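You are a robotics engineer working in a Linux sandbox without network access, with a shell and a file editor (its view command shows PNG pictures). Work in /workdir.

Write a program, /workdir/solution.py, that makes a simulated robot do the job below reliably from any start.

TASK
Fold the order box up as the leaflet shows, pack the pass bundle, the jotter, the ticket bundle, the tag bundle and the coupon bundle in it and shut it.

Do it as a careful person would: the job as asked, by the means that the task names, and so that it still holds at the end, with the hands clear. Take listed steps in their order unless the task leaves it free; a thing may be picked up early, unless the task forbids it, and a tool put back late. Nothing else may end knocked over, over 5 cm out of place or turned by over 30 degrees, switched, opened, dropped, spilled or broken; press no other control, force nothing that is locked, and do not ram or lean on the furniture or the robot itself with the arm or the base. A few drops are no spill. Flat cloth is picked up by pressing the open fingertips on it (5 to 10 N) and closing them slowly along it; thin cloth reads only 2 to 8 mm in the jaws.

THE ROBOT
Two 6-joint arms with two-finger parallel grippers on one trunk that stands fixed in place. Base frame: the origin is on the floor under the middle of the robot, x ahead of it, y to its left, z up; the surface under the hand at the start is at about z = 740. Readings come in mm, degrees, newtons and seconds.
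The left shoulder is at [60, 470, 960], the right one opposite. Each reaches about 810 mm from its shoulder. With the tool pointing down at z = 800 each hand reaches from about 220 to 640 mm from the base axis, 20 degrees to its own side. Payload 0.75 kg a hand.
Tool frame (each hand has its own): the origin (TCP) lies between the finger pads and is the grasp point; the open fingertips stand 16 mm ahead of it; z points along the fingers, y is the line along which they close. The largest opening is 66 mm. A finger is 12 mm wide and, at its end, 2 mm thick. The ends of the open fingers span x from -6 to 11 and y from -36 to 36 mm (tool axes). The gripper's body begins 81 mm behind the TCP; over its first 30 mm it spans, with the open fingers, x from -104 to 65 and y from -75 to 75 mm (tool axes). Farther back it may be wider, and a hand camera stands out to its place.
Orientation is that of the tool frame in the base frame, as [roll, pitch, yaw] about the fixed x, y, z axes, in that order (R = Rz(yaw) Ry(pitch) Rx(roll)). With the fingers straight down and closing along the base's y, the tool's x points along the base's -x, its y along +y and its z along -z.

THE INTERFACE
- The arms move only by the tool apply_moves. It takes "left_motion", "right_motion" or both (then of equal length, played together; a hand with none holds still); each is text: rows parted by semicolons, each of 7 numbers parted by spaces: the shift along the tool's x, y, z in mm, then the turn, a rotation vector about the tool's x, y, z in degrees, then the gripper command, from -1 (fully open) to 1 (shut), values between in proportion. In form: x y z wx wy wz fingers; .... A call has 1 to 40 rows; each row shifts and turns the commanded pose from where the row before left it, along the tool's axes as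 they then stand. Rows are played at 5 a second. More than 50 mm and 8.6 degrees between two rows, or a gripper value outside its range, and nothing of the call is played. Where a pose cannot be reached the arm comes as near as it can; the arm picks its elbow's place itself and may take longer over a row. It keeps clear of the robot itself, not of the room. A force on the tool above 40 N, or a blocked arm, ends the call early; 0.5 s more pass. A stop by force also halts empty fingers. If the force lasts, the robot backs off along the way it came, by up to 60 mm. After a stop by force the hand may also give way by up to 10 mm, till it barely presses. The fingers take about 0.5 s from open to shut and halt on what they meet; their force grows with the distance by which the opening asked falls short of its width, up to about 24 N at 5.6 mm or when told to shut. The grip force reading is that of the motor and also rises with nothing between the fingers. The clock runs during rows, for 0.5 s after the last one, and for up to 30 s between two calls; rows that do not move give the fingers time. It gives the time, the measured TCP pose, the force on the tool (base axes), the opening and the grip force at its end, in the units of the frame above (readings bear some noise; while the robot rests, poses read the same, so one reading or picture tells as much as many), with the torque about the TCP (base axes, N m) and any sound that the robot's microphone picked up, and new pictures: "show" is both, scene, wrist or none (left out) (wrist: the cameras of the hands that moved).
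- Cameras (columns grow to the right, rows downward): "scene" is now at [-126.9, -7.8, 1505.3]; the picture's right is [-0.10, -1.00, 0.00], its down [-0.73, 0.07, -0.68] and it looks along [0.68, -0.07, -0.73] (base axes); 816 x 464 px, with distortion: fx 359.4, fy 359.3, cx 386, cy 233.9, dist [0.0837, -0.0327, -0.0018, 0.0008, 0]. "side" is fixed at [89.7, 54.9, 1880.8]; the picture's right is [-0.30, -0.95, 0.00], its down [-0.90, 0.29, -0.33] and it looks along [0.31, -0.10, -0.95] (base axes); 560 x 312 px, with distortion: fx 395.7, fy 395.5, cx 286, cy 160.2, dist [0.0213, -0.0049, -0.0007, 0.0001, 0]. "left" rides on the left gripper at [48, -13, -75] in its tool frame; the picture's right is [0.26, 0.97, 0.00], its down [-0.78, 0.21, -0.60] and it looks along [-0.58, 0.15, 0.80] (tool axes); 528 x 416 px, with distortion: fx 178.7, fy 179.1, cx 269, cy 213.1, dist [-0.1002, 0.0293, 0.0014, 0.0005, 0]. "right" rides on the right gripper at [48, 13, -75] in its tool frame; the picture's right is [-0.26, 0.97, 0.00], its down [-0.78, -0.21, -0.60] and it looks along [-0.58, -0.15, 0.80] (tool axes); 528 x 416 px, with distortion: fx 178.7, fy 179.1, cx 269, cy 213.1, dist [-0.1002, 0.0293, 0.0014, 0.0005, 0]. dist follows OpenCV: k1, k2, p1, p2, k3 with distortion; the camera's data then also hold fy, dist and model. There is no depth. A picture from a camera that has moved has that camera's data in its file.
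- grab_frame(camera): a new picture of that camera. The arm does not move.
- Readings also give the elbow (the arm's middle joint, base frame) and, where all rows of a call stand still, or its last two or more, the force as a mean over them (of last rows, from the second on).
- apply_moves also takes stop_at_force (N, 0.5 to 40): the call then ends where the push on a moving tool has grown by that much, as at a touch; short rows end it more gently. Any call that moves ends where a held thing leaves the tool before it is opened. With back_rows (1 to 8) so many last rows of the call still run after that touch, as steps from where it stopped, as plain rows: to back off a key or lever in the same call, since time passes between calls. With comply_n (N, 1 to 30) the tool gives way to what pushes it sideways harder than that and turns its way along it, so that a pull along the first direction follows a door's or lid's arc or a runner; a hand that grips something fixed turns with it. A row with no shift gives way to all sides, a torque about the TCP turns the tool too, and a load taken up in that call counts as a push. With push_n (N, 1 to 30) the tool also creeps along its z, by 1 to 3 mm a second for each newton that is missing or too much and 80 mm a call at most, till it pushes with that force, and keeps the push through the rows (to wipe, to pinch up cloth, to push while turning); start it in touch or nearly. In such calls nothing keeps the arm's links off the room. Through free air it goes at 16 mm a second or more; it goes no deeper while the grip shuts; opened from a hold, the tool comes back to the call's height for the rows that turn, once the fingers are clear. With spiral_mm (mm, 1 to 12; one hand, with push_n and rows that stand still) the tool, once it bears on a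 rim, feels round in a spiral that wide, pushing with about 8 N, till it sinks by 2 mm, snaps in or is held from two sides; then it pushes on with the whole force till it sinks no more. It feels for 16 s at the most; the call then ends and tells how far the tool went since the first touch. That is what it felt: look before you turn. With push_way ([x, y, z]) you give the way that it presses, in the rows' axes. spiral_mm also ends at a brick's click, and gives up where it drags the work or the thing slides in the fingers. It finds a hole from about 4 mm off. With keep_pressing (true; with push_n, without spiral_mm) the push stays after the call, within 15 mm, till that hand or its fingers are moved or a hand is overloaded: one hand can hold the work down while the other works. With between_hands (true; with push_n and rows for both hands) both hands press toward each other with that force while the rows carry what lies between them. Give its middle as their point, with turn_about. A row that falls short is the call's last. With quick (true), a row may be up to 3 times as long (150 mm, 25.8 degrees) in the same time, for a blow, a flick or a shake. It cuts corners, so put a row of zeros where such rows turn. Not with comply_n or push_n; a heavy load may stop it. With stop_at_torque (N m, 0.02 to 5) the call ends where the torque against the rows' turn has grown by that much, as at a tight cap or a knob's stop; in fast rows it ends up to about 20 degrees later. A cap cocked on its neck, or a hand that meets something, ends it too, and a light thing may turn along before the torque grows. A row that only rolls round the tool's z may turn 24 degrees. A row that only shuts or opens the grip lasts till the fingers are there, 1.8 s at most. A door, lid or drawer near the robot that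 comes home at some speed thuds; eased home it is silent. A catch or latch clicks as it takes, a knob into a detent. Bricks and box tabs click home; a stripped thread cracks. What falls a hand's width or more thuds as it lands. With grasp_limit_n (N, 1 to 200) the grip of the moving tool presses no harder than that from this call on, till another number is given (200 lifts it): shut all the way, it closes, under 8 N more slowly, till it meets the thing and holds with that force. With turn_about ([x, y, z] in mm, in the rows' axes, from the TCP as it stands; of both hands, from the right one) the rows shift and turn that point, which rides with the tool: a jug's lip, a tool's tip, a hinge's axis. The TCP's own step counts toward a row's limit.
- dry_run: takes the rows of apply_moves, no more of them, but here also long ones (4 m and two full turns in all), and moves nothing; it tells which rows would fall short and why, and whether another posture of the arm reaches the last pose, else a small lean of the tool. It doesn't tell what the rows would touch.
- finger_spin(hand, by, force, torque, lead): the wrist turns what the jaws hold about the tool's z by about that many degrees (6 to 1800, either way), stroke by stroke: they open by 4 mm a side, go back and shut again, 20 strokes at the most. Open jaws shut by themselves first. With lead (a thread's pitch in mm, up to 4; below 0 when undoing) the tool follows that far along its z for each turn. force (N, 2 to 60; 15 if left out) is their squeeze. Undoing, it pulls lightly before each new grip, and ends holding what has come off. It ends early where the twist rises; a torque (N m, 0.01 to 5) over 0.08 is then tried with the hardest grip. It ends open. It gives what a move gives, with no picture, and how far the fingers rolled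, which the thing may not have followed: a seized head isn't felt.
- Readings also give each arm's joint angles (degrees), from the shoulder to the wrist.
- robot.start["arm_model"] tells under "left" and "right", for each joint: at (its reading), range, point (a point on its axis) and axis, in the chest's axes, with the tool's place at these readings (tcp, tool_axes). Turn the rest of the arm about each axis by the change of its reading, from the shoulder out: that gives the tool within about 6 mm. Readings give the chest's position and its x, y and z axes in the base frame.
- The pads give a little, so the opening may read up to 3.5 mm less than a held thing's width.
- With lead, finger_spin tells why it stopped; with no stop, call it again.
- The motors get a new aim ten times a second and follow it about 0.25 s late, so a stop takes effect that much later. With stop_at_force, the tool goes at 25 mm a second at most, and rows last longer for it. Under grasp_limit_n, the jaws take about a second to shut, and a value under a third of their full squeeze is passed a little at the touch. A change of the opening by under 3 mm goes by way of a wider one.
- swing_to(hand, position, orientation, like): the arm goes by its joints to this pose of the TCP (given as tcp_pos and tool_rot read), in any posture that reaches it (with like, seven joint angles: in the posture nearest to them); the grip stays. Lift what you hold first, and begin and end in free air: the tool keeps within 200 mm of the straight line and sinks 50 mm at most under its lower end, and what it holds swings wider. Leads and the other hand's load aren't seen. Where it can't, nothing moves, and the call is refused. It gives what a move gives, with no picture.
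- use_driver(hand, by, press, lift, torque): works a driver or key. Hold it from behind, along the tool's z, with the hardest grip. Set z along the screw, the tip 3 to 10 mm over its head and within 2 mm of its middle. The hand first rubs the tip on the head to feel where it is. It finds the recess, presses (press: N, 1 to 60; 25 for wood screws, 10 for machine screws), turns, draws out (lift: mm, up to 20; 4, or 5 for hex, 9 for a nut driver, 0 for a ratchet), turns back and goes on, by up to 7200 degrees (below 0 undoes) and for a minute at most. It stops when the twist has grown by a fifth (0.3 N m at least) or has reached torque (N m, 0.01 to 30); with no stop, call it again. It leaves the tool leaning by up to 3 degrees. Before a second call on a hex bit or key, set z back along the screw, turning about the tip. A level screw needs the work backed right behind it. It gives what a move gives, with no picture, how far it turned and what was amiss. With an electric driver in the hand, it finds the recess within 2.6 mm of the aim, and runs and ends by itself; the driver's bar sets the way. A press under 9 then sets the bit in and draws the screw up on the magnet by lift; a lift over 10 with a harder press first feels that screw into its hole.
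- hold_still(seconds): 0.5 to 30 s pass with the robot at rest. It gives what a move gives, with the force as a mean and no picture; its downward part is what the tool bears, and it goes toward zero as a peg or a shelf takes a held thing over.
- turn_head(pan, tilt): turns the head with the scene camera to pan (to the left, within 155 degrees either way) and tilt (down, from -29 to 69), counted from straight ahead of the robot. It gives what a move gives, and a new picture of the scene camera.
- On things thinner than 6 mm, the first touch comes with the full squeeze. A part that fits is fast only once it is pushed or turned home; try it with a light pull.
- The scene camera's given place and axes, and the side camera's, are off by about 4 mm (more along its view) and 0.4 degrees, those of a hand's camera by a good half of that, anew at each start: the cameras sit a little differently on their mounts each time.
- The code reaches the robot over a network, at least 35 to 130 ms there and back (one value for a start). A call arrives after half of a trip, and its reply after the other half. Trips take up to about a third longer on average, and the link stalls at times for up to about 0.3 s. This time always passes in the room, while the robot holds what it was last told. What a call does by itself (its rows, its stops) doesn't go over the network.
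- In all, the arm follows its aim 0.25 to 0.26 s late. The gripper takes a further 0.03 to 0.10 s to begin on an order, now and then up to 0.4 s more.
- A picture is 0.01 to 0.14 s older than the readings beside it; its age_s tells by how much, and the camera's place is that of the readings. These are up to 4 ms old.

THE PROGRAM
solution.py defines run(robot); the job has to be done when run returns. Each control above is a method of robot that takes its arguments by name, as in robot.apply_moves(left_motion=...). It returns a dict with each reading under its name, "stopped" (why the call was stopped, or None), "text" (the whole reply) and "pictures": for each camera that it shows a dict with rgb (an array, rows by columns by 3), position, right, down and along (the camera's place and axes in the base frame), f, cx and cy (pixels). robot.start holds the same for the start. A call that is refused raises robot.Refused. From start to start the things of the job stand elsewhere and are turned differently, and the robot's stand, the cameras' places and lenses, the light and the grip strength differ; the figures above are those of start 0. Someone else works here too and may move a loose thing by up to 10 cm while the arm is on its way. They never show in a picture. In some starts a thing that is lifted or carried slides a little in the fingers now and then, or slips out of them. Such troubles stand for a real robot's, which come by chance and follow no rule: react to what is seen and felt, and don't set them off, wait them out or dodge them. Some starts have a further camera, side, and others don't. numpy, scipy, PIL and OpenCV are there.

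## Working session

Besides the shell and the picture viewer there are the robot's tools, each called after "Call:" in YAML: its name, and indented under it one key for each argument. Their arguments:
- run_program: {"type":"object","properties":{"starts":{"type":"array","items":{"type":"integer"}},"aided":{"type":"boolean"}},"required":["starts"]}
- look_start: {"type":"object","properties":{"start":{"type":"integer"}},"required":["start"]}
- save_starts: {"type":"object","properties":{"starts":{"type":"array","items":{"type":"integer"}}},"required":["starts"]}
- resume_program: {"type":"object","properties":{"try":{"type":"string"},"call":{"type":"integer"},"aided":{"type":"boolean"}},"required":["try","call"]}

Start 0 reads:
t: 0.0
left_tcp_pos: [339.5, 95.0, 979.0]
left_tool_rot: [179.3, -0.5, 179.7]
left_wrist_force: [0.6, 0.2, 0.3]
left_torque: [-0.01, 0.0, -0.03]
left_finger_gap: 66.0
left_grip_force: 0.1
left_joint angles: [53.3, 23.1, 0.0, 73.4, 0.0, 84.4, 53.0]
left_elbow: [163.0, 331.9, 1213.0]
right_tcp_pos: [431.8, -291.5, 1037.5]
right_tool_rot: [-179.5, -0.7, -179.9]
right_wrist_force: [0.2, -0.4, -0.8]
right_torque: [0.0, -0.03, 0.01]
right_finger_gap: 66.0
right_grip_force: 0.1
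right_joint angles: [25.7, 11.0, 0.0, 80.2, -0.1, 89.7, 25.5]
right_elbow: [164.0, -420.0, 1243.1]
chest position: [-0.0, -0.2, 959.8]
chest axes: [[1.0, -0.0004, 0.0], [0.0004, 1.0, 0.0], [0.0, 0.0, 1.0]]
head pan, tilt: [-5.6, 47.0]
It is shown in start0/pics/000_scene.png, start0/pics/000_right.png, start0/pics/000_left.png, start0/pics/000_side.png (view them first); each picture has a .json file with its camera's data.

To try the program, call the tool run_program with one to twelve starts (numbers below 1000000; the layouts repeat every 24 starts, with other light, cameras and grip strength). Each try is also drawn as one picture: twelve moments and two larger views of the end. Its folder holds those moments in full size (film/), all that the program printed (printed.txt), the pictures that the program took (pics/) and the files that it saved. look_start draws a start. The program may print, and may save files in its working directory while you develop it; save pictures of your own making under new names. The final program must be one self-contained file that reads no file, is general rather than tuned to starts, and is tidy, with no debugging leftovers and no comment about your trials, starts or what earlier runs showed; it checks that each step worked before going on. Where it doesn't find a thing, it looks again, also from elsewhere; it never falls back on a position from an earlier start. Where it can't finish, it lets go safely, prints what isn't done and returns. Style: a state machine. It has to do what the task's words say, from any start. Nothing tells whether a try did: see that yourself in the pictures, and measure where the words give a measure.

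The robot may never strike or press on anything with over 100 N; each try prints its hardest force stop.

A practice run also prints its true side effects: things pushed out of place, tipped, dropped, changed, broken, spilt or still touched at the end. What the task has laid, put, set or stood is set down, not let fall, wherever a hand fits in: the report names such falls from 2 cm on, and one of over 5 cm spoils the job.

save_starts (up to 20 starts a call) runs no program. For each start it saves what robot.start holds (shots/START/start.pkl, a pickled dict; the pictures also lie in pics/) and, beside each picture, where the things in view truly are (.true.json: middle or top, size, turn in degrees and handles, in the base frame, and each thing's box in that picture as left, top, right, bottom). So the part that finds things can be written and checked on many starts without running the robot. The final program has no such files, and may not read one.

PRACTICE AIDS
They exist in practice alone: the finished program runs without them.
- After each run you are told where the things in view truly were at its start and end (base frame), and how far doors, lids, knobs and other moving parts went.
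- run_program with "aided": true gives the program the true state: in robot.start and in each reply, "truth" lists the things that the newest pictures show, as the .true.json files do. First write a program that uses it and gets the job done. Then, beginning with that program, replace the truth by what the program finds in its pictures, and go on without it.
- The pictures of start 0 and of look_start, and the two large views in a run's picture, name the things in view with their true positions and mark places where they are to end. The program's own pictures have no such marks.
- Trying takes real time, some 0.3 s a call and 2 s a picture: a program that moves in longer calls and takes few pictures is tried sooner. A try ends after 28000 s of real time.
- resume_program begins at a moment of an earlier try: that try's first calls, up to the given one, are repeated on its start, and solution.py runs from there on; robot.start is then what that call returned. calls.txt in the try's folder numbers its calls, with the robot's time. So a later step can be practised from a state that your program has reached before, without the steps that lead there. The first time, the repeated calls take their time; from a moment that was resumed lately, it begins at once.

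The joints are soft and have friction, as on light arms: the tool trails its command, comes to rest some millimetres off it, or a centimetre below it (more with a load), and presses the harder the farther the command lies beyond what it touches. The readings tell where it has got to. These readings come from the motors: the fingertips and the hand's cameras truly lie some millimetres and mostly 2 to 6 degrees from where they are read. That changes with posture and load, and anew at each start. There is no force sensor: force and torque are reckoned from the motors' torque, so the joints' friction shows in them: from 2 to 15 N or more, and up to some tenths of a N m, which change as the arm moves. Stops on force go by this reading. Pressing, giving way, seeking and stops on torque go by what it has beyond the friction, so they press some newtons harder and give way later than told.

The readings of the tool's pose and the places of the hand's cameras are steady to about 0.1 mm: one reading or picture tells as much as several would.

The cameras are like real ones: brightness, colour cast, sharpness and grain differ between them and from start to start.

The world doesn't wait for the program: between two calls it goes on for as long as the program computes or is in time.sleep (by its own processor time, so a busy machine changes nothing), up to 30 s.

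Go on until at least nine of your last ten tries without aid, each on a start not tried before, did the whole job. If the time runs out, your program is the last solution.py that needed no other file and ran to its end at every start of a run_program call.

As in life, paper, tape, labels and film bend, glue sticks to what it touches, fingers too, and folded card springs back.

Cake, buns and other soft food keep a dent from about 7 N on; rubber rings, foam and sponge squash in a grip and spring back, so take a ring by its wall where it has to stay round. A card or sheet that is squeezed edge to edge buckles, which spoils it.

```bash
cd /workdir; ls -laR . | head -50; cat start0/pics/*.json; nproc; free -g; python3 -V; pip list 2>/dev/null | head -50
```

```text
.:
total 16
drwxr-xr-x  4 agent agent 4096 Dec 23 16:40 .
drwxr-xr-x 22 root  root  4096 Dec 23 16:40 ..
drwxr-xr-x  2 agent agent 4096 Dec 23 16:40 pics
drwxr-xr-x  3 agent agent 4096 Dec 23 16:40 start0

./pics:
total 8
drwxr-xr-x 2 agent agent 4096 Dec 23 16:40 .
drwxr-xr-x 4 agent agent 4096 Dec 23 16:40 ..

./start0:
total 12
drwxr-xr-x 3 agent agent 4096 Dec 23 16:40 .
drwxr-xr-x 4 agent agent 4096 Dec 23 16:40 ..
drwxr-xr-x 2 agent agent 4096 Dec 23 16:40 pics

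./start0/pics:
total 1344
drwxr-xr-x 2 agent agent   4096 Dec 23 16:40 .
drwxr-xr-x 3 agent agent   4096 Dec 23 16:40 ..
-rw-r--r-- 1 agent agent    272 Jan  1  1970 000_left.json
-rw-r--r-- 1 agent agent 292936 Jan  1  1970 000_left.png
-rw-r--r-- 1 agent agent    276 Jan  1  1970 000_right.json
-rw-r--r-- 1 agent agent 318865 Jan  1  1970 000_right.png
-rw-r--r-- 1 agent agent    274 Jan  1  1970 000_scene.json
-rw-r--r-- 1 agent agent 477603 Jan  1  1970 000_scene.png
-rw-r--r-- 1 agent agent    273 Jan  1  1970 000_side.json
-rw-r--r-- 1 agent agent 255337 Jan  1  1970 000_side.png
{"position": [292.0, 81.1, 1054.1], "right": [-0.2508, 0.9679, 0.0135], "down": [0.7817, 0.1943, 0.5927], "along": [0.571, 0.1592, -0.8053], "f": 178.7, "cx": 269.0, "cy": 213.1, "fy": 179.1, "dist": [-0.1002, 0.0293, 0.0014, 0.0005, 0], "model": "radial", "age_s": 0.064}{"position": [384.8, -278.7, 1112.4], "right": [0.2544, 0.9671, -0.012], "down": [0.7831, -0.1986, 0.5893], "along": [0.5676, -0.1594, -0.8078], "f": 178.7, "cx": 269.0, "cy": 213.1, "fy": 179.1, "dist": [-0.1002, 0.0293, 0.0014, 0.0005, 0], "model": "radial", "age_s": 0.082}{"position": [-126.9, -7.8, 1505.3], "right": [-0.0984, -0.9951, 0.0], "down": [-0.728, 0.072, -0.6818], "along": [0.6785, -0.0671, -0.7315], "f": 359.4, "cx": 386.0, "cy": 233.9, "fy": 359.3, "dist": [0.0837, -0.0327, -0.0018, 0.0008, 0], "model": "radial", "age_s": 0.079}{"position": [89.7, 54.9, 1880.8], "right": [-0.3028, -0.953, 0.0], "down": [-0.9011, 0.2863, -0.3257], "along": [0.3104, -0.0986, -0.9455], "f": 395.7, "cx": 286.0, "cy": 160.2, "fy": 395.5, "dist": [0.0213, -0.0049, -0.0007, 0.0001, 0], "model": "radial", "age_s": 0.084}2
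               total        used        free      shared  buff/cache   available
Mem:               3           0           3           0           0           3
Swap:              0           0           0
Python 3.13.15
```

View /workdir/start0/pics/000_scene.png

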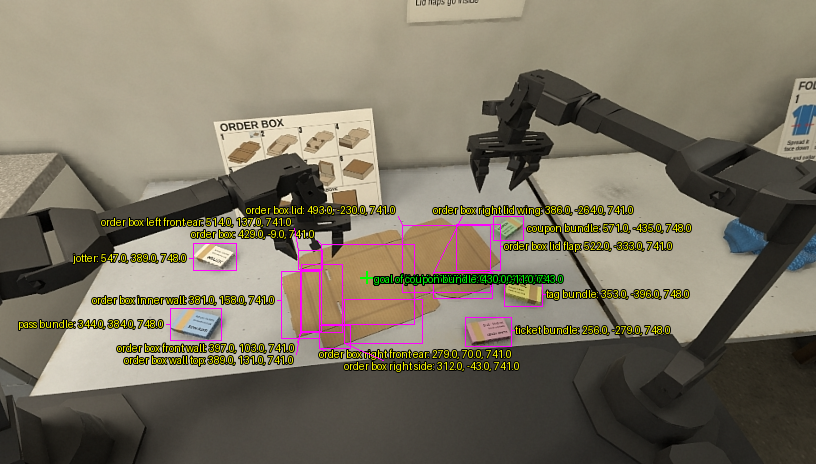

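View /workdir/start0/pics/000_right.png

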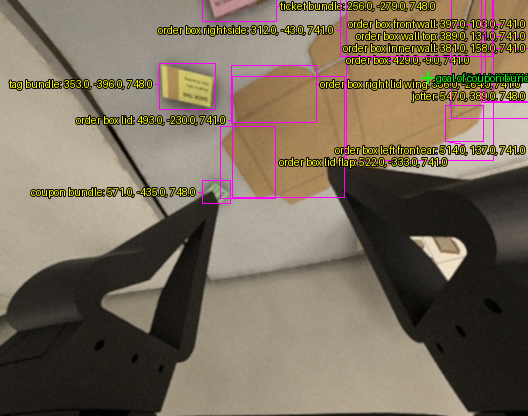

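View /workdir/start0/pics/000_left.png

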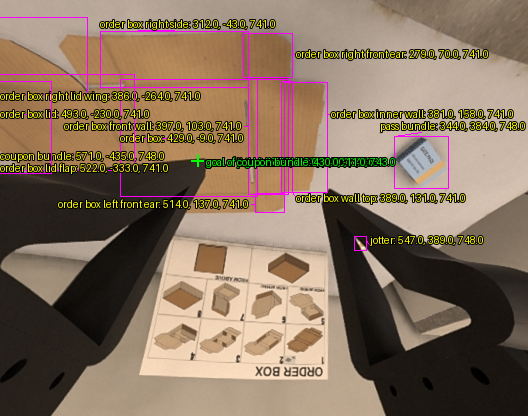

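View /workdir/start0/pics/000_side.png

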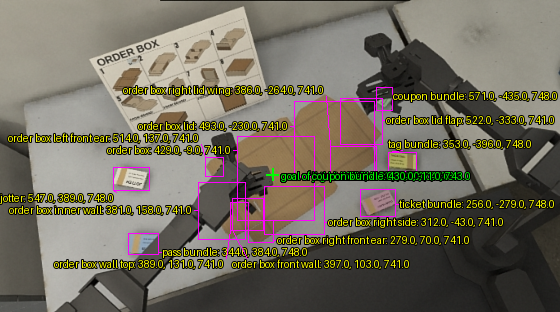

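Call:
save_starts:
  starts: [0,1,2,3,4,5,6,7,8,9,10,11]

```text
shots/0: start.pkl, pics/000_scene.true.json, pics/000_right.true.json, pics/000_left.true.json, pics/000_side.true.json
shots/1: start.pkl, pics/000_scene.true.json, pics/000_right.true.json, pics/000_left.true.json, pics/000_side.true.json
shots/2: start.pkl, pics/000_scene.true.json, pics/000_right.true.json, pics/000_left.true.json, pics/000_side.true.json
shots/3: start.pkl, pics/000_scene.true.json, pics/000_right.true.json, pics/000_left.true.json, pics/000_side.true.json
shots/4: start.pkl, pics/000_scene.true.json, pics/000_right.true.json, pics/000_left.true.json, pics/000_side.true.json
shots/5: start.pkl, pics/000_scene.true.json, pics/000_right.true.json, pics/000_left.true.json, pics/000_side.true.json
shots/6: start.pkl, pics/000_scene.true.json, pics/000_right.true.json, pics/000_left.true.json, pics/000_side.true.json
shots/7: start.pkl, pics/000_scene.true.json, pics/000_right.true.json, pics/000_left.true.json, pics/000_side.true.json
shots/8: start.pkl, pics/000_scene.true.json, pics/000_right.true.json, pics/000_left.true.json, pics/000_side.true.json
shots/9: start.pkl, pics/000_scene.true.json, pics/000_right.true.json, pics/000_left.true.json, pics/000_side.true.json
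shots/10: start.pkl, pics/000_scene.true.json, pics/000_right.true.json, pics/000_left.true.json, pics/000_side.true.json
shots/11: start.pkl, pics/000_scene.true.json, pics/000_right.true.json, pics/000_left.true.json, pics/000_side.true.json
```

Call:
look_start:
  start: 1

```text
t: 0.0
left_tcp_pos: [316.4, 156.7, 1022.8]
left_tool_rot: [179.3, -0.6, 179.8]
left_wrist_force: [-0.1, 0.5, -0.1]
left_torque: [-0.01, 0.0, -0.02]
left_finger_gap: 66.0
left_grip_force: 0.1
left_joint angles: [50.7, 9.6, 0.0, 84.9, 0.1, 86.4, 50.4]
left_elbow: [129.0, 386.0, 1246.1]
right_tcp_pos: [318.6, -152.1, 1052.3]
right_tool_rot: [-179.3, -0.4, -179.9]
right_wrist_force: [-0.4, -0.3, 0.2]
right_torque: [-0.03, 0.01, 0.01]
right_finger_gap: 66.0
right_grip_force: 0.0
right_joint angles: [50.9, 10.5, 0.0, 78.0, -0.1, 92.4, 50.7]
right_elbow: [130.9, -382.1, 1244.1]
chest position: [0.0, -0.1, 960.0]
chest axes: [[1.0, -0.0004, 0.0], [0.0004, 1.0, 0.0], [0.0, 0.0, 1.0]]
head pan, tilt: [8.9, 47.5]
pictures: runs/002_start1/pics/000_scene.png, runs/002_start1/pics/000_right.png, runs/002_start1/pics/000_left.png, runs/002_start1/pics/000_side.png
```

```bash
cd /workdir; ls -R shots/0 runs; cat shots/0/pics/000_scene.true.json; echo; python3 -c "
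import pickle
d=pickle.load(open('shots/0/start.pkl','rb'))
for k,v in d.items():
    if k=='pictures':
        for c,p in v.items(): print(c,{a:(b.shape if a=='rgb' else b) for a,b in p.items()})
    else: print(k,':',v)
"; python3 -c "import cv2,scipy,numpy,PIL;print(cv2.__version__,scipy.__version__,numpy.__version__,PIL.__version__)"; python3 -c "import matplotlib"; python3 -c "import mujoco"
```

```text
runs:
002_start1

runs/002_start1:
pics

runs/002_start1/pics:
000_left.json
000_left.png
000_right.json
000_right.png
000_scene.json
000_scene.png
000_side.json
000_side.png

shots/0:
pics
start.pkl

shots/0/pics:
000_left.json
000_left.png
000_left.true.json
000_right.json
000_right.png
000_right.true.json
000_scene.json
000_scene.png
000_scene.true.json
000_side.json
000_side.png
000_side.true.json
{"time_s": 0.0, "things": [{"name": "order box", "centre": [429.0, -9.0, 741.0], "size": [193.0, 183.0, 3.0], "yaw": -164.0, "tilt": 0, "foot_top_z": [740.0, 743.0], "box": [321, 244, 414, 324]}, {"name": "pass bundle", "centre": [344.0, 384.0, 748.0], "size": [89.0, 51.0, 16.0], "yaw": 69.0, "tilt": 0, "foot_top_z": [740.0, 756.0], "box": [170, 308, 221, 340]}, {"name": "order box inside", "top": [430.0, -11.0, 743.0], "size": [166.0, 146.0], "yaw": -164.0}, {"name": "jotter", "centre": [547.0, 389.0, 748.0], "size": [89.0, 51.0, 16.0], "yaw": 61.0, "tilt": 0, "foot_top_z": [740.0, 756.0], "box": [193, 243, 236, 270]}, {"name": "ticket bundle", "centre": [256.0, -279.0, 748.0], "size": [90.0, 45.0, 16.0], "yaw": 95.0, "tilt": 0, "foot_top_z": [740.0, 756.0], "box": [465, 317, 511, 346]}, {"name": "tag bundle", "centre": [353.0, -396.0, 748.0], "size": [80.0, 45.0, 16.0], "yaw": -115.0, "tilt": 0, "foot_top_z": [740.0, 756.0], "box": [504, 279, 542, 306]}, {"name": "coupon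 bundle", "centre": [571.0, -435.0, 748.0], "size": [80.0, 40.0, 16.0], "yaw": -55.0, "tilt": 0, "foot_top_z": [740.0, 756.0], "box": [493, 216, 523, 240]}, {"name": "order box front wall", "centre": [397.0, 103.0, 741.0], "moves": "turns", "axis": [0.96, 0.28, 0.0], "pivot": [404.0, 79.0, 741.0], "now": -0.0, "shut_open": [90.0, 0.0], "box": [301, 264, 342, 332]}, {"name": "order box right front ear", "centre": [279.0, 70.0, 741.0], "handles": [[277.0, 93.0, 741.0]], "moves": "turns", "axis": [0.96, 0.28, 0.0], "pivot": [287.0, 41.0, 741.0], "now": -0.0, "shut_open": [90.0, 0.0], "box": [319, 325, 350, 348]}, {"name": "order box wall top", "centre": [389.0, 131.0, 741.0], "moves": "turns", "axis": [0.96, 0.28, 0.0], "pivot": [390.0, 128.0, 741.0], "now": -0.0, "shut_open": [90.0, 0.0], "box": [300, 270, 321, 331]}, {"name": "order box inner wall", "centre": [381.0, 158.0, 741.0], "handles": [[376.0, 175.0, 741.0]], "moves": "turns", "axis": [0.96, 0.28, 0.0], "pivot": [388.0, 134.0, 741.0], "now": -0.0, "shut_open": [90.0, 0.0], "box": [281, 271, 319, 338]}, {"name": "order box right side", "centre": [312.0, -43.0, 741.0], "moves": "turns", "axis": [-0.28, 0.96, 0.0], "pivot": [336.0, -36.0, 741.0], "now": 0.0, "shut_open": [90.0, 0.0], "box": [344, 299, 422, 343]}, {"name": "order box left front ear", "centre": [514.0, 137.0, 741.0], "handles": [[498.0, 156.0, 741.0]], "moves": "turns", "axis": [0.96, 0.28, 0.0], "pivot": [523.0, 109.0, 741.0], "now": -0.0, "shut_open": [90.0, 0.0], "box": [298, 250, 322, 269]}, {"name": "order box right lid wing", "centre": [386.0, -264.0, 741.0], "handles": [[375.0, -279.0, 741.0]], "moves": "turns", "axis": [-0.28, 0.96, 0.0], "pivot": [404.0, -255.0, 741.0], "now": 0.0, "shut_open": [90.0, 0.0], "box": [433, 272, 492, 298]}, {"name":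 "order box lid", "centre": [493.0, -230.0, 741.0], "moves": "turns", "axis": [-0.96, -0.28, 0.0], "pivot": [469.0, -146.0, 741.0], "now": 0.0, "shut_open": [90.0, 0.0], "box": [402, 225, 490, 292]}, {"name": "order box lid flap", "centre": [522.0, -333.0, 741.0], "handles": [[526.0, -346.0, 741.0]], "moves": "turns", "axis": [-0.96, -0.28, 0.0], "pivot": [516.0, -313.0, 741.0], "now": 0.0, "shut_open": [90.0, 0.0], "box": [456, 224, 500, 270]}]}
stopped : None
text : t: 0.0
left_tcp_pos: [339.5, 95.0, 979.0]
left_tool_rot: [179.3, -0.5, 179.7]
left_wrist_force: [0.6, 0.2, 0.3]
left_torque: [-0.01, 0.0, -0.03]
left_finger_gap: 66.0
left_grip_force: 0.1
left_joint angles: [53.3, 23.1, 0.0, 73.4, 0.0, 84.4, 53.0]
left_elbow: [163.0, 331.9, 1213.0]
right_tcp_pos: [431.8, -291.5, 1037.5]
right_tool_rot: [-179.5, -0.7, -179.9]
right_wrist_force: [0.2, -0.4, -0.8]
right_torque: [0.0, -0.03, 0.01]
right_finger_gap: 66.0
right_grip_force: 0.1
right_joint angles: [25.7, 11.0, 0.0, 80.2, -0.1, 89.7, 25.5]
right_elbow: [164.0, -420.0, 1243.1]
chest position: [-0.0, -0.2, 959.8]
chest axes: [[1.0, -0.0004, 0.0], [0.0004, 1.0, 0.0], [0.0, 0.0, 1.0]]
head pan, tilt: [-5.6, 47.0]
t : 0.0
left_tcp_pos : [339.5, 95.0, 979.0]
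left_tool_rot : [179.3, -0.5, 179.7]
left_wrist_force : [0.6, 0.2, 0.3]
left_torque : [-0.01, 0.0, -0.03]
left_finger_gap : 66.0
left_grip_force : 0.1
left_joint angles : [53.3, 23.1, 0.0, 73.4, 0.0, 84.4, 53.0]
left_elbow : [163.0, 331.9, 1213.0]
right_tcp_pos : [431.8, -291.5, 1037.5]
right_tool_rot : [-179.5, -0.7, -179.9]
right_wrist_force : [0.2, -0.4, -0.8]
right_torque : [0.0, -0.03, 0.01]
right_finger_gap : 66.0
right_grip_force : 0.1
right_joint angles : [25.7, 11.0, 0.0, 80.2, -0.1, 89.7, 25.5]
right_elbow : [164.0, -420.0, 1243.1]
chest position : [-0.0, -0.2, 959.8]
chest axes : [[1.0, -0.0004, 0.0], [0.0004, 1.0, 0.0], [0.0, 0.0, 1.0]]
head pan, tilt : [-5.6, 47.0]
scene {'position': array([-126.9,   -7.8, 1505.3]), 'right': array([-0.0984, -0.9951,  0.    ]), 'down': array([-0.728 ,  0.072 , -0.6818]), 'along': array([ 0.6785, -0.0671, -0.7315]), 'f': 359.4, 'cx': 386.0, 'cy': 233.9, 'fy': 359.3, 'dist': array([ 0.0837, -0.0327, -0.0018,  0.0008,  0.    ]), 'model': 'radial', 'age_s': 0.079, 'rgb': (464, 816, 3)}
right {'position': array([ 384.8, -278.7, 1112.4]), 'right': array([ 0.2544,  0.9671, -0.012 ]), 'down': array([ 0.7831, -0.1986,  0.5893]), 'along': array([ 0.5676, -0.1594, -0.8078]), 'f': 178.7, 'cx': 269.0, 'cy': 213.1, 'fy': 179.1, 'dist': array([-0.1002,  0.0293,  0.0014,  0.0005,  0.    ]), 'model': 'radial', 'age_s': 0.082, 'rgb': (416, 528, 3)}
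left {'position': array([ 292. ,   81.1, 1054.1]), 'right': array([-0.2508,  0.9679,  0.0135]), 'down': array([0.7817, 0.1943, 0.5927]), 'along': array([ 0.571 ,  0.1592, -0.8053]), 'f': 178.7, 'cx': 269.0, 'cy': 213.1, 'fy': 179.1, 'dist': array([-0.1002,  0.0293,  0.0014,  0.0005,  0.    ]), 'model': 'radial', 'age_s': 0.064, 'rgb': (416, 528, 3)}
side {'position': array([  89.7,   54.9, 1880.8]), 'right': array([-0.3028, -0.953 ,  0.    ]), 'down': array([-0.9011,  0.2863, -0.3257]), 'along': array([ 0.3104, -0.0986, -0.9455]), 'f': 395.7, 'cx': 286.0, 'cy': 160.2, 'fy': 395.5, 'dist': array([ 0.0213, -0.0049, -0.0007,  0.0001,  0.    ]), 'model': 'radial', 'age_s': 0.084, 'rgb': (312, 560, 3)}
arm_model : {'left': {'at': [53.28, 23.12, 0.0, 73.39, 0.03, 84.41, 52.99], 'range': [[-175.0, 175.0], [-104.0, 70.0], [0.0, 0.0], [2.0, 178.0], [-175.0, 175.0], [-105.0, 126.0], [-175.0, 175.0]], 'point': [[60.0, 470.0, -48.0], [60.0, 470.0, 0.0], [60.0, 470.0, 0.0], [163.2, 331.7, 252.5], [282.0, 172.4, 229.8], [341.4, 92.7, 218.5], [340.3, 94.1, 113.7]], 'axis': [[0.0, 0.0, -1.0], [0.8016, 0.5978, 0.0], [0.0, 0.0, 0.0], [0.8016, 0.5978, 0.0], [-0.594, 0.7964, 0.1135], [0.8016, 0.5979, -0.0005], [0.0101, -0.0127, 0.9999]], 'slides': [False, False, False, False, False, False, False], 'tcp': [339.4, 95.3, 18.8], 'tool_axes': [[-0.9999, 0.0043, 0.0093], [0.0044, 0.9999, 0.0126], [-0.0093, 0.0127, -0.9999]]}, 'right': {'at': [25.69, 10.95, 0.0, 80.23, -0.08, 89.72, 25.5], 'range': [[-175.0, 175.0], [-104.0, 70.0], [0.0, 0.0], [2.0, 178.0], [-175.0, 175.0], [-105.0, 126.0], [-175.0, 175.0]], 'point': [[60.0, -470.0, -48.1], [60.0, -470.0, 0.0], [60.0, -470.0, 0.0], [164.1, -419.9, 283.2], [344.2, -333.3, 279.1], [434.3, -289.9, 277.0], [432.9, -290.8, 172.3]], 'axis': [[0.0, 0.0,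 1.0], [-0.4335, 0.9011, 0.0], [0.0, 0.0, 0.0], [-0.4335, 0.9011, 0.0], [0.9009, 0.4334, -0.0207], [-0.4336, 0.9011, -0.0015], [-0.0137, -0.0082, -0.9999]], 'slides': [False, False, False, False, False, False, False], 'tcp': [431.7, -291.5, 77.3], 'tool_axes': [[-0.9999, -0.0024, 0.0129], [-0.0026, 1.0, -0.0082], [-0.0129, -0.0082, -0.9999]]}}
4.12.0 1.16.1 2.3.5 12.3.0Traceback (most recent call last):
  File "<string>", line 1, in <module>
    import matplotlib
ModuleNotFoundError: No module named 'matplotlib'
```

View /workdir/runs/002_start1/pics/000_scene.png

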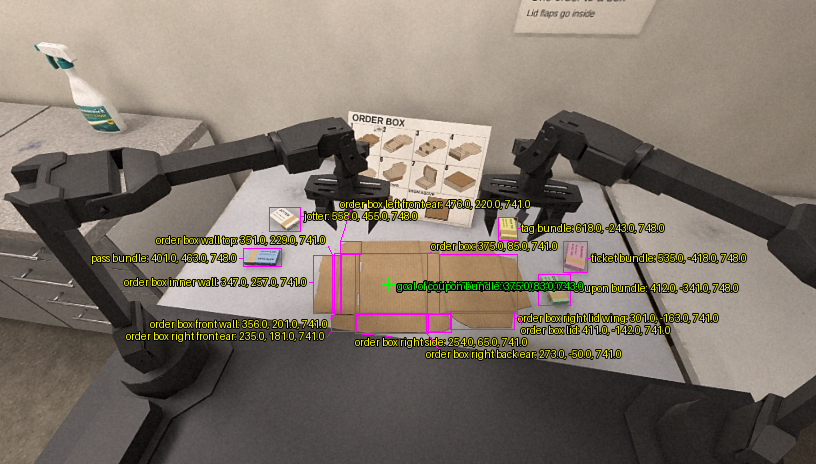

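```bash
cd /workdir; python3 -c "import mujoco; print(mujoco.__version__)"; python3 - <<'E'
import json,glob
for s in range(12):
    th={}
    for c in ['scene','left','right','side']:
        try: d=json.load(open(f'shots/{s}/pics/000_{c}.true.json'))
        except Exception as e: continue
        for t in d['things']: th[t['name']]=t
    print(s,[(n,t.get('centre',t.get('top')),t['size'],t['yaw']) for n,t in th.items() if 'size' in t])
    print('   ',[n for n,t in th.items() if 'size' not in t])
E
```

```text
3.10.0
0 [('order box', [429.0, -9.0, 741.0], [193.0, 183.0, 3.0], -164.0), ('pass bundle', [344.0, 384.0, 748.0], [89.0, 51.0, 16.0], 69.0), ('order box inside', [430.0, -11.0, 743.0], [166.0, 146.0], -164.0), ('jotter', [547.0, 389.0, 748.0], [89.0, 51.0, 16.0], 61.0), ('ticket bundle', [256.0, -279.0, 748.0], [90.0, 45.0, 16.0], 95.0), ('tag bundle', [353.0, -396.0, 748.0], [80.0, 45.0, 16.0], -115.0), ('coupon bundle', [571.0, -435.0, 748.0], [80.0, 40.0, 16.0], -55.0)]
    ['order box front wall', 'order box right front ear', 'order box wall top', 'order box inner wall', 'order box right side', 'order box left front ear', 'order box right lid wing', 'order box lid', 'order box lid flap']
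1 [('order box', [375.0, 85.0, 741.0], [193.0, 183.0, 3.0], -171.0), ('pass bundle', [401.0, 463.0, 748.0], [89.0, 51.0, 16.0], 96.0), ('order box inside', [375.0, 83.0, 743.0], [166.0, 146.0], -171.0), ('jotter', [558.0, 455.0, 748.0], [89.0, 51.0, 16.0], -122.0), ('ticket bundle', [535.0, -418.0, 748.0], [90.0, 45.0, 16.0], 163.0), ('tag bundle', [618.0, -243.0, 748.0], [80.0, 45.0, 16.0], -178.0), ('coupon bundle', [412.0, -341.0, 748.0], [80.0, 40.0, 16.0], -166.0)]
    ['order box front wall', 'order box wall top', 'order box right front ear', 'order box right side', 'order box inner wall', 'order box right lid wing', 'order box lid', 'order box right back ear', 'order box left front ear']
2 [('order box', [411.0, 80.0, 741.0], [193.0, 183.0, 3.0], -172.0), ('pass bundle', [373.0, 376.0, 748.0], [89.0, 51.0, 16.0], -28.0), ('order box inside', [411.0, 78.0, 743.0], [166.0, 146.0], -172.0), ('jotter', [561.0, 384.0, 748.0], [89.0, 51.0, 16.0], 42.0), ('ticket bundle', [626.0, -300.0, 748.0], [90.0, 45.0, 16.0], -62.0), ('tag bundle', [332.0, -444.0, 748.0], [80.0, 45.0, 16.0], 96.0), ('coupon bundle', [509.0, -386.0, 748.0], [80.0, 40.0, 16.0], -136.0)]
    ['order box right lid wing', 'order box right front ear', 'order box right back ear', 'order box right side', 'order box front wall', 'order box lid', 'order box wall top', 'order box back wall', 'order box inner wall']
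3 [('order box', [467.0, 58.0, 741.0], [193.0, 183.0, 3.0], 172.0), ('pass bundle', [311.0, 389.0, 748.0], [89.0, 51.0, 16.0], 57.0), ('order box inside', [467.0, 56.0, 743.0], [166.0, 146.0], 172.0), ('jotter', [520.0, 360.0, 748.0], [89.0, 51.0, 16.0], 168.0), ('ticket bundle', [379.0, -480.0, 748.0], [90.0, 45.0, 16.0], -46.0), ('tag bundle', [557.0, -350.0, 748.0], [80.0, 45.0, 16.0], -171.0), ('coupon bundle', [546.0, -469.0, 748.0], [80.0, 40.0, 16.0], -33.0)]
    ['order box right side', 'order box right front ear', 'order box right back ear', 'order box right lid wing', 'order box lid', 'order box front wall', 'order box lid flap', 'order box back wall', 'order box wall top']
4 [('order box', [473.0, -9.0, 741.0], [193.0, 183.0, 3.0], 177.0), ('pass bundle', [288.0, 448.0, 748.0], [89.0, 51.0, 16.0], -90.0), ('order box inside', [473.0, -11.0, 743.0], [166.0, 146.0], 177.0), ('jotter', [497.0, 366.0, 748.0], [89.0, 51.0, 16.0], -81.0), ('ticket bundle', [301.0, -449.0, 748.0], [90.0, 45.0, 16.0], 152.0), ('tag bundle', [449.0, -498.0, 748.0], [80.0, 45.0, 16.0], 118.0), ('coupon bundle', [287.0, -366.0, 748.0], [80.0, 40.0, 16.0], 179.0)]
    ['order box right front ear', 'order box right side', 'order box right lid wing', 'order box right back ear', 'order box lid', 'order box front wall', 'order box wall top', 'order box back wall', 'order box inner wall']
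5 [('order box', [351.0, 1.0, 741.0], [193.0, 183.0, 3.0], -146.0), ('pass bundle', [375.0, 290.0, 748.0], [89.0, 51.0, 16.0], -29.0), ('order box inside', [352.0, -1.0, 743.0], [166.0, 146.0], -146.0), ('jotter', [501.0, 418.0, 748.0], [89.0, 51.0, 16.0], -65.0), ('ticket bundle', [554.0, -429.0, 748.0], [90.0, 45.0, 16.0], -176.0), ('tag bundle', [611.0, -322.0, 748.0], [80.0, 45.0, 16.0], 127.0), ('coupon bundle', [311.0, -352.0, 748.0], [80.0, 40.0, 16.0], 102.0)]
    ['order box right lid wing', 'order box right back ear', 'order box front wall', 'order box wall top', 'order box inner wall', 'order box lid', 'order box back wall', 'order box right front ear', 'order box left front ear']
6 [('order box', [417.0, 192.0, 741.0], [193.0, 183.0, 3.0], 154.0), ('pass bundle', [350.0, 456.0, 748.0], [89.0, 51.0, 16.0], 51.0), ('order box inside', [417.0, 190.0, 743.0], [166.0, 146.0], 154.0), ('jotter', [517.0, 429.0, 748.0], [89.0, 51.0, 16.0], 168.0), ('ticket bundle', [469.0, -415.0, 748.0], [90.0, 45.0, 16.0], -30.0), ('tag bundle', [267.0, -333.0, 748.0], [80.0, 45.0, 16.0], -48.0), ('coupon bundle', [407.0, -212.0, 748.0], [80.0, 40.0, 16.0], 78.0)]
    ['order box lid flap', 'order box left lid wing', 'order box lid', 'order box right side', 'order box back wall', 'order box right back ear', 'order box front wall', 'order box right lid wing', 'order box right front ear']
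7 [('order box', [388.0, 69.0, 741.0], [193.0, 183.0, 3.0], -161.0), ('pass bundle', [326.0, 441.0, 748.0], [89.0, 51.0, 16.0], -39.0), ('order box inside', [389.0, 67.0, 743.0], [166.0, 146.0], -161.0), ('jotter', [283.0, 308.0, 748.0], [89.0, 51.0, 16.0], 119.0), ('ticket bundle', [255.0, -315.0, 748.0], [90.0, 45.0, 16.0], -77.0), ('tag bundle', [542.0, -436.0, 748.0], [80.0, 45.0, 16.0], -45.0), ('coupon bundle', [386.0, -413.0, 748.0], [80.0, 40.0, 16.0], -86.0)]
    ['order box right lid wing', 'order box right front ear', 'order box lid', 'order box right side', 'order box lid flap', 'order box right back ear', 'order box front wall', 'order box wall top', 'order box inner wall']
8 [('order box', [322.0, -22.0, 741.0], [193.0, 183.0, 3.0], -177.0), ('pass bundle', [349.0, 387.0, 748.0], [89.0, 51.0, 16.0], -53.0), ('order box inside', [322.0, -24.0, 743.0], [166.0, 146.0], -177.0), ('jotter', [377.0, 275.0, 748.0], [89.0, 51.0, 16.0], -89.0), ('ticket bundle', [681.0, -368.0, 748.0], [90.0, 45.0, 16.0], -26.0), ('tag bundle', [305.0, -474.0, 748.0], [80.0, 45.0, 16.0], 176.0), ('coupon bundle', [548.0, -436.0, 748.0], [80.0, 40.0, 16.0], 103.0)]
    ['order box front wall', 'order box wall top', 'order box inner wall', 'order box left front ear', 'order box left side', 'order box left lid wing', 'order box right front ear', 'order box right side', 'order box lid flap']
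9 [('order box', [379.0, 79.0, 741.0], [193.0, 183.0, 3.0], -161.0), ('pass bundle', [345.0, 397.0, 748.0], [89.0, 51.0, 16.0], 38.0), ('order box inside', [380.0, 78.0, 743.0], [166.0, 146.0], -161.0), ('jotter', [472.0, 413.0, 748.0], [89.0, 51.0, 16.0], 24.0), ('ticket bundle', [321.0, -290.0, 748.0], [90.0, 45.0, 16.0], 169.0), ('tag bundle', [460.0, -398.0, 748.0], [80.0, 45.0, 16.0], 91.0), ('coupon bundle', [645.0, -343.0, 748.0], [80.0, 40.0, 16.0], 11.0)]
    ['order box right lid wing', 'order box lid', 'order box lid flap', 'order box right back ear', 'order box back wall', 'order box front wall', 'order box wall top', 'order box inner wall', 'order box right front ear']
10 [('order box', [430.0, 64.0, 741.0], [193.0, 183.0, 3.0], 155.0), ('pass bundle', [372.0, 379.0, 748.0], [89.0, 51.0, 16.0], 158.0), ('order box inside', [429.0, 62.0, 743.0], [166.0, 146.0], 155.0), ('jotter', [592.0, 468.0, 748.0], [89.0, 51.0, 16.0], -93.0), ('ticket bundle', [301.0, -394.0, 748.0], [90.0, 45.0, 16.0], -92.0), ('tag bundle', [416.0, -356.0, 748.0], [80.0, 45.0, 16.0], 109.0), ('coupon bundle', [579.0, -182.0, 748.0], [80.0, 40.0, 16.0], 176.0)]
    ['order box right front ear', 'order box right side', 'order box front wall', 'order box wall top', 'order box inner wall', 'order box lid', 'order box right back ear', 'order box right lid wing', 'order box lid flap']
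11 [('order box', [415.0, 85.0, 741.0], [193.0, 183.0, 3.0], 150.0), ('pass bundle', [356.0, 373.0, 748.0], [89.0, 51.0, 16.0], -15.0), ('order box inside', [414.0, 84.0, 743.0], [166.0, 146.0], 150.0), ('jotter', [650.0, 256.0, 748.0], [89.0, 51.0, 16.0], -171.0), ('ticket bundle', [308.0, -334.0, 748.0], [90.0, 45.0, 16.0], -156.0), ('tag bundle', [460.0, -380.0, 748.0], [80.0, 45.0, 16.0], 5.0), ('coupon bundle', [571.0, -178.0, 748.0], [80.0, 40.0, 16.0], -86.0)]
    ['order box left lid wing', 'order box lid', 'order box left back ear', 'order box lid flap', 'order box back wall', 'order box right side', 'order box right front ear', 'order box right lid wing', 'order box right back ear']
```

Call:
save_starts:
  starts: [12,13,14,15,16,17,18,19,20,21,22,23]

```text
shots/12: start.pkl, pics/000_scene.true.json, pics/000_right.true.json, pics/000_left.true.json, pics/000_side.true.json
shots/13: start.pkl, pics/000_scene.true.json, pics/000_right.true.json, pics/000_left.true.json, pics/000_side.true.json
shots/14: start.pkl, pics/000_scene.true.json, pics/000_right.true.json, pics/000_left.true.json, pics/000_side.true.json
shots/15: start.pkl, pics/000_scene.true.json, pics/000_right.true.json, pics/000_left.true.json, pics/000_side.true.json
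shots/16: start.pkl, pics/000_scene.true.json, pics/000_right.true.json, pics/000_left.true.json, pics/000_side.true.json
shots/17: start.pkl, pics/000_scene.true.json, pics/000_right.true.json, pics/000_left.true.json, pics/000_side.true.json
shots/18: start.pkl, pics/000_scene.true.json, pics/000_right.true.json, pics/000_left.true.json, pics/000_side.true.json
shots/19: start.pkl, pics/000_scene.true.json, pics/000_right.true.json, pics/000_left.true.json, pics/000_side.true.json
shots/20: start.pkl, pics/000_scene.true.json, pics/000_right.true.json, pics/000_left.true.json, pics/000_side.true.json
shots/21: start.pkl, pics/000_scene.true.json, pics/000_right.true.json, pics/000_left.true.json, pics/000_side.true.json
shots/22: start.pkl, pics/000_scene.true.json, pics/000_right.true.json, pics/000_left.true.json, pics/000_side.true.json
shots/23: start.pkl, pics/000_scene.true.json, pics/000_right.true.json, pics/000_left.true.json, pics/000_side.true.json
```

```bash
cd /workdir; python3 - <<'E'
import json,glob
import numpy as np
parts={}
for s in range(24):
    th={}
    for c in ['scene','left','right','side']:
        try: d=json.load(open(f'shots/{s}/pics/000_{c}.true.json'))
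        except Exception as e: continue
        for t in d['things']: th[t['name']]=t
    b=th['order box']
    print(s,b['centre'],b['size'],(b['yaw']+360)%360-180,'side' if glob.glob(f'shots/{s}/pics/000_side.png') else '', [(n[:4],t['centre'][:2],t['size'],t['yaw']) for n,t in th.items() if 'bundle' in n or 'jotter' in n] if s>=12 else '')
    a=np.radians(b['yaw']); R=np.array([[np.cos(a),-np.sin(a),0],[np.sin(a),np.cos(a),0],[0,0,1]])
    for n,t in th.items():
        if 'pivot' in t:
            f=lambda p:R.T@(np.array(p)-b['centre'])
            parts.setdefault(n,[]).append(np.r_[f(t['centre']),f(t['pivot']),R.T@t['axis'],f(t['handles'][0]) if 'handles' in t else np.zeros(3), t['shut_open']])
np.set_printoptions(precision=1,suppress=True,linewidth=200)
for n,v in parts.items(): print(n,len(v),np.mean(v,0))
E
python3 - <<'E'
from PIL import Image
ims=[Image.open(f'/workdir/shots/{s}/pics/000_scene.png') for s in range(24)]
for k in range(2):
    W=Image.new('RGB',(3*660,4*376))
    for i in range(12):
        W.paste(ims[k*12+i].resize((660,376)),(i%3*660,i//3*376))
    W.save(f'/workdir/pics/all{k}.png')
print([i.size for i in ims])
E
```

```text
0 [429.0, -9.0, 741.0] [193.0, 183.0, 3.0] 16.0 side 
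1 [375.0, 85.0, 741.0] [193.0, 183.0, 3.0] 9.0 side 
2 [411.0, 80.0, 741.0] [193.0, 183.0, 3.0] 8.0 side 
3 [467.0, 58.0, 741.0] [193.0, 183.0, 3.0] -8.0 side 
4 [473.0, -9.0, 741.0] [193.0, 183.0, 3.0] -3.0 side 
5 [351.0, 1.0, 741.0] [193.0, 183.0, 3.0] 34.0 side 
6 [417.0, 192.0, 741.0] [193.0, 183.0, 3.0] -26.0 side 
7 [388.0, 69.0, 741.0] [193.0, 183.0, 3.0] 19.0 side 
8 [322.0, -22.0, 741.0] [193.0, 183.0, 3.0] 3.0 side 
9 [379.0, 79.0, 741.0] [193.0, 183.0, 3.0] 19.0 side 
10 [430.0, 64.0, 741.0] [193.0, 183.0, 3.0] -25.0 side 
11 [415.0, 85.0, 741.0] [193.0, 183.0, 3.0] -30.0 side 
12 [379.0, 168.0, 741.0] [193.0, 183.0, 3.0] -26.0 side [('pass', [282.0, 460.0], [89.0, 51.0, 16.0], 99.0), ('jott', [580.0, 442.0], [89.0, 51.0, 16.0], 8.0), ('tick', [511.0, -430.0], [90.0, 45.0, 16.0], -154.0), ('tag ', [340.0, -268.0], [80.0, 45.0, 16.0], 53.0), ('coup', [364.0, -401.0], [80.0, 40.0, 16.0], -44.0)]
13 [396.0, 129.0, 741.0] [193.0, 183.0, 3.0] 24.0 side [('pass', [280.0, 387.0], [89.0, 51.0, 16.0], 17.0), ('jott', [457.0, 434.0], [89.0, 51.0, 16.0], -136.0), ('tick', [475.0, -329.0], [90.0, 45.0, 16.0], 22.0), ('tag ', [335.0, -487.0], [80.0, 45.0, 16.0], -35.0), ('coup', [631.0, -307.0], [80.0, 40.0, 16.0], 104.0)]
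14 [349.0, 162.0, 741.0] [193.0, 183.0, 3.0] 6.0 side [('pass', [260.0, 430.0], [89.0, 51.0, 16.0], 115.0), ('jott', [567.0, 387.0], [89.0, 51.0, 16.0], 113.0), ('tick', [351.0, -279.0], [90.0, 45.0, 16.0], 145.0), ('tag ', [445.0, -409.0], [80.0, 45.0, 16.0], 76.0), ('coup', [625.0, -249.0], [80.0, 40.0, 16.0], 112.0)]
15 [465.0, 72.0, 741.0] [193.0, 183.0, 3.0] 5.0 side [('pass', [376.0, 459.0], [89.0, 51.0, 16.0], 115.0), ('jott', [514.0, 382.0], [89.0, 51.0, 16.0], -151.0), ('tick', [559.0, -406.0], [90.0, 45.0, 16.0], -77.0), ('tag ', [312.0, -467.0], [80.0, 45.0, 16.0], 70.0), ('coup', [345.0, -328.0], [80.0, 40.0, 16.0], 119.0)]
16 [355.0, -29.0, 741.0] [193.0, 183.0, 3.0] -27.0 side [('pass', [326.0, 323.0], [89.0, 51.0, 16.0], 171.0), ('jott', [445.0, 409.0], [89.0, 51.0, 16.0], -120.0), ('tick', [434.0, -422.0], [90.0, 45.0, 16.0], 75.0), ('tag ', [537.0, -433.0], [80.0, 45.0, 16.0], 113.0), ('coup', [524.0, -286.0], [80.0, 40.0, 16.0], -24.0)]
17 [353.0, -62.0, 741.0] [193.0, 183.0, 3.0] 13.0 side [('pass', [361.0, 237.0], [89.0, 51.0, 16.0], -36.0), ('jott', [580.0, 320.0], [89.0, 51.0, 16.0], 22.0), ('tick', [255.0, -612.0], [90.0, 45.0, 16.0], -95.0), ('tag ', [329.0, -493.0], [80.0, 45.0, 16.0], -162.0), ('coup', [517.0, -464.0], [80.0, 40.0, 16.0], 170.0)]
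18 [388.0, -62.0, 741.0] [193.0, 183.0, 3.0] -21.0 side [('pass', [320.0, 214.0], [89.0, 51.0, 16.0], 28.0), ('jott', [519.0, 336.0], [89.0, 51.0, 16.0], 141.0), ('tick', [305.0, -466.0], [90.0, 45.0, 16.0], 177.0), ('tag ', [509.0, -497.0], [80.0, 45.0, 16.0], -84.0), ('coup', [673.0, -378.0], [80.0, 40.0, 16.0], -111.0)]
19 [332.0, -69.0, 741.0] [193.0, 183.0, 3.0] 15.0 side [('pass', [293.0, 215.0], [89.0, 51.0, 16.0], -59.0), ('jott', [452.0, 295.0], [89.0, 51.0, 16.0], -46.0), ('tick', [253.0, -507.0], [90.0, 45.0, 16.0], -122.0), ('tag ', [392.0, -508.0], [80.0, 45.0, 16.0], 20.0), ('coup', [636.0, -550.0], [80.0, 40.0, 16.0], -2.0)]
20 [342.0, 149.0, 741.0] [193.0, 183.0, 3.0] -22.0 side [('pass', [288.0, 468.0], [89.0, 51.0, 16.0], 158.0), ('jott', [584.0, 410.0], [89.0, 51.0, 16.0], -98.0), ('tick', [307.0, -329.0], [90.0, 45.0, 16.0], 16.0), ('tag ', [559.0, -83.0], [80.0, 45.0, 16.0], -5.0), ('coup', [606.0, -295.0], [80.0, 40.0, 16.0], -148.0)]
21 [432.0, 58.0, 741.0] [193.0, 183.0, 3.0] -28.0 side [('pass', [314.0, 324.0], [89.0, 51.0, 16.0], 22.0), ('jott', [450.0, 337.0], [89.0, 51.0, 16.0], -138.0), ('tick', [358.0, -450.0], [90.0, 45.0, 16.0], 172.0), ('tag ', [282.0, -345.0], [80.0, 45.0, 16.0], -140.0), ('coup', [652.0, -446.0], [80.0, 40.0, 16.0], -26.0)]
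22 [408.0, -107.0, 741.0] [193.0, 183.0, 3.0] -10.0 side [('pass', [343.0, 255.0], [89.0, 51.0, 16.0], -105.0), ('jott', [501.0, 178.0], [89.0, 51.0, 16.0], 111.0), ('tick', [614.0, -530.0], [90.0, 45.0, 16.0], 40.0), ('tag ', [299.0, -540.0], [80.0, 45.0, 16.0], 2.0), ('coup', [676.0, -382.0], [80.0, 40.0, 16.0], -51.0)]
23 [365.0, 129.0, 741.0] [193.0, 183.0, 3.0] 0.0 side [('pass', [520.0, 348.0], [89.0, 51.0, 16.0], -137.0), ('jott', [336.0, 457.0], [89.0, 51.0, 16.0], -167.0), ('tick', [298.0, -346.0], [90.0, 45.0, 16.0], -32.0), ('tag ', [451.0, -383.0], [80.0, 45.0, 16.0], -69.0), ('coup', [568.0, -299.0], [80.0, 40.0, 16.0], -61.0)]
order box front wall 22 [   0.  -117.2    0.    -0.   -91.5    0.    -1.    -0.     0.     0.     0.     0.    90.     0. ]
order box right front ear 22 [ 121.9 -117.4    0.   122.6  -88.1    0.    -1.    -0.     0.   117.6 -140.2    0.    90.     0. ]
order box wall top 18 [   0.  -146.     0.    -0.2 -142.5    0.    -1.    -0.     0.     0.     0.     0.    90.     0. ]
order box inner wall 17 [  -0.2 -174.4    0.    -0.1 -149.2    0.    -1.    -0.     0.    -0.1 -191.5    0.    90.     0. ]
order box right side 21 [122.3   0.2   0.   96.5   0.1   0.    0.   -1.    0.    0.    0.    0.   90.    0. ]
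order box left front ear 9 [-122.3 -117.2    0.  -122.9  -88.     0.    -1.     0.     0.  -112.  -139.8    0.    90.     0. ]
order box right lid wing 19 [111.7 232.8   0.   91.8 229.5   0.    0.   -1.    0.  126.8 244.5   0.   90.    0. ]
order box lid 18 [  0.1 229.5   0.    0.1 142.7   0.    1.   -0.    0.    0.    0.    0.   90.    0. ]
order box lid flap 12 [ -0.1 336.9   0.   -0.1 315.7   0.    1.    0.    0.   -0.3 350.7   0.   90.    0. ]
order box right back ear 16 [122.1 116.8   0.  122.8  88.1   0.    1.   -0.    0.  117.8 138.6   0.   90.    0. ]
order box back wall 19 [  0.1 117.4   0.    0.1  91.6   0.    1.    0.    0.    0.    0.    0.   90.    0. ]
order box left lid wing 9 [-111.8  232.7    0.   -91.7  229.5    0.     0.     1.     0.  -126.6  244.7    0.    90.     0. ]
order box left side 7 [-122.4    0.1    0.   -96.7    0.2    0.     0.     1.     0.     0.     0.     0.    90.     0. ]
order box left back ear 7 [-121.8  116.8    0.  -122.6   88.2    0.     1.     0.     0.  -111.8  139.     0.    90.     0. ]
[(816, 464), (816, 464), (816, 464), (816, 464), (816, 464), (816, 464), (816, 464), (816, 464), (816, 464), (816, 464), (816, 464), (816, 464), (816, 464), (816, 464), (816, 464), (816, 464), (816, 464), (816, 464), (816, 464), (816, 464), (816, 464), (816, 464), (816, 464), (816, 464)]
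```

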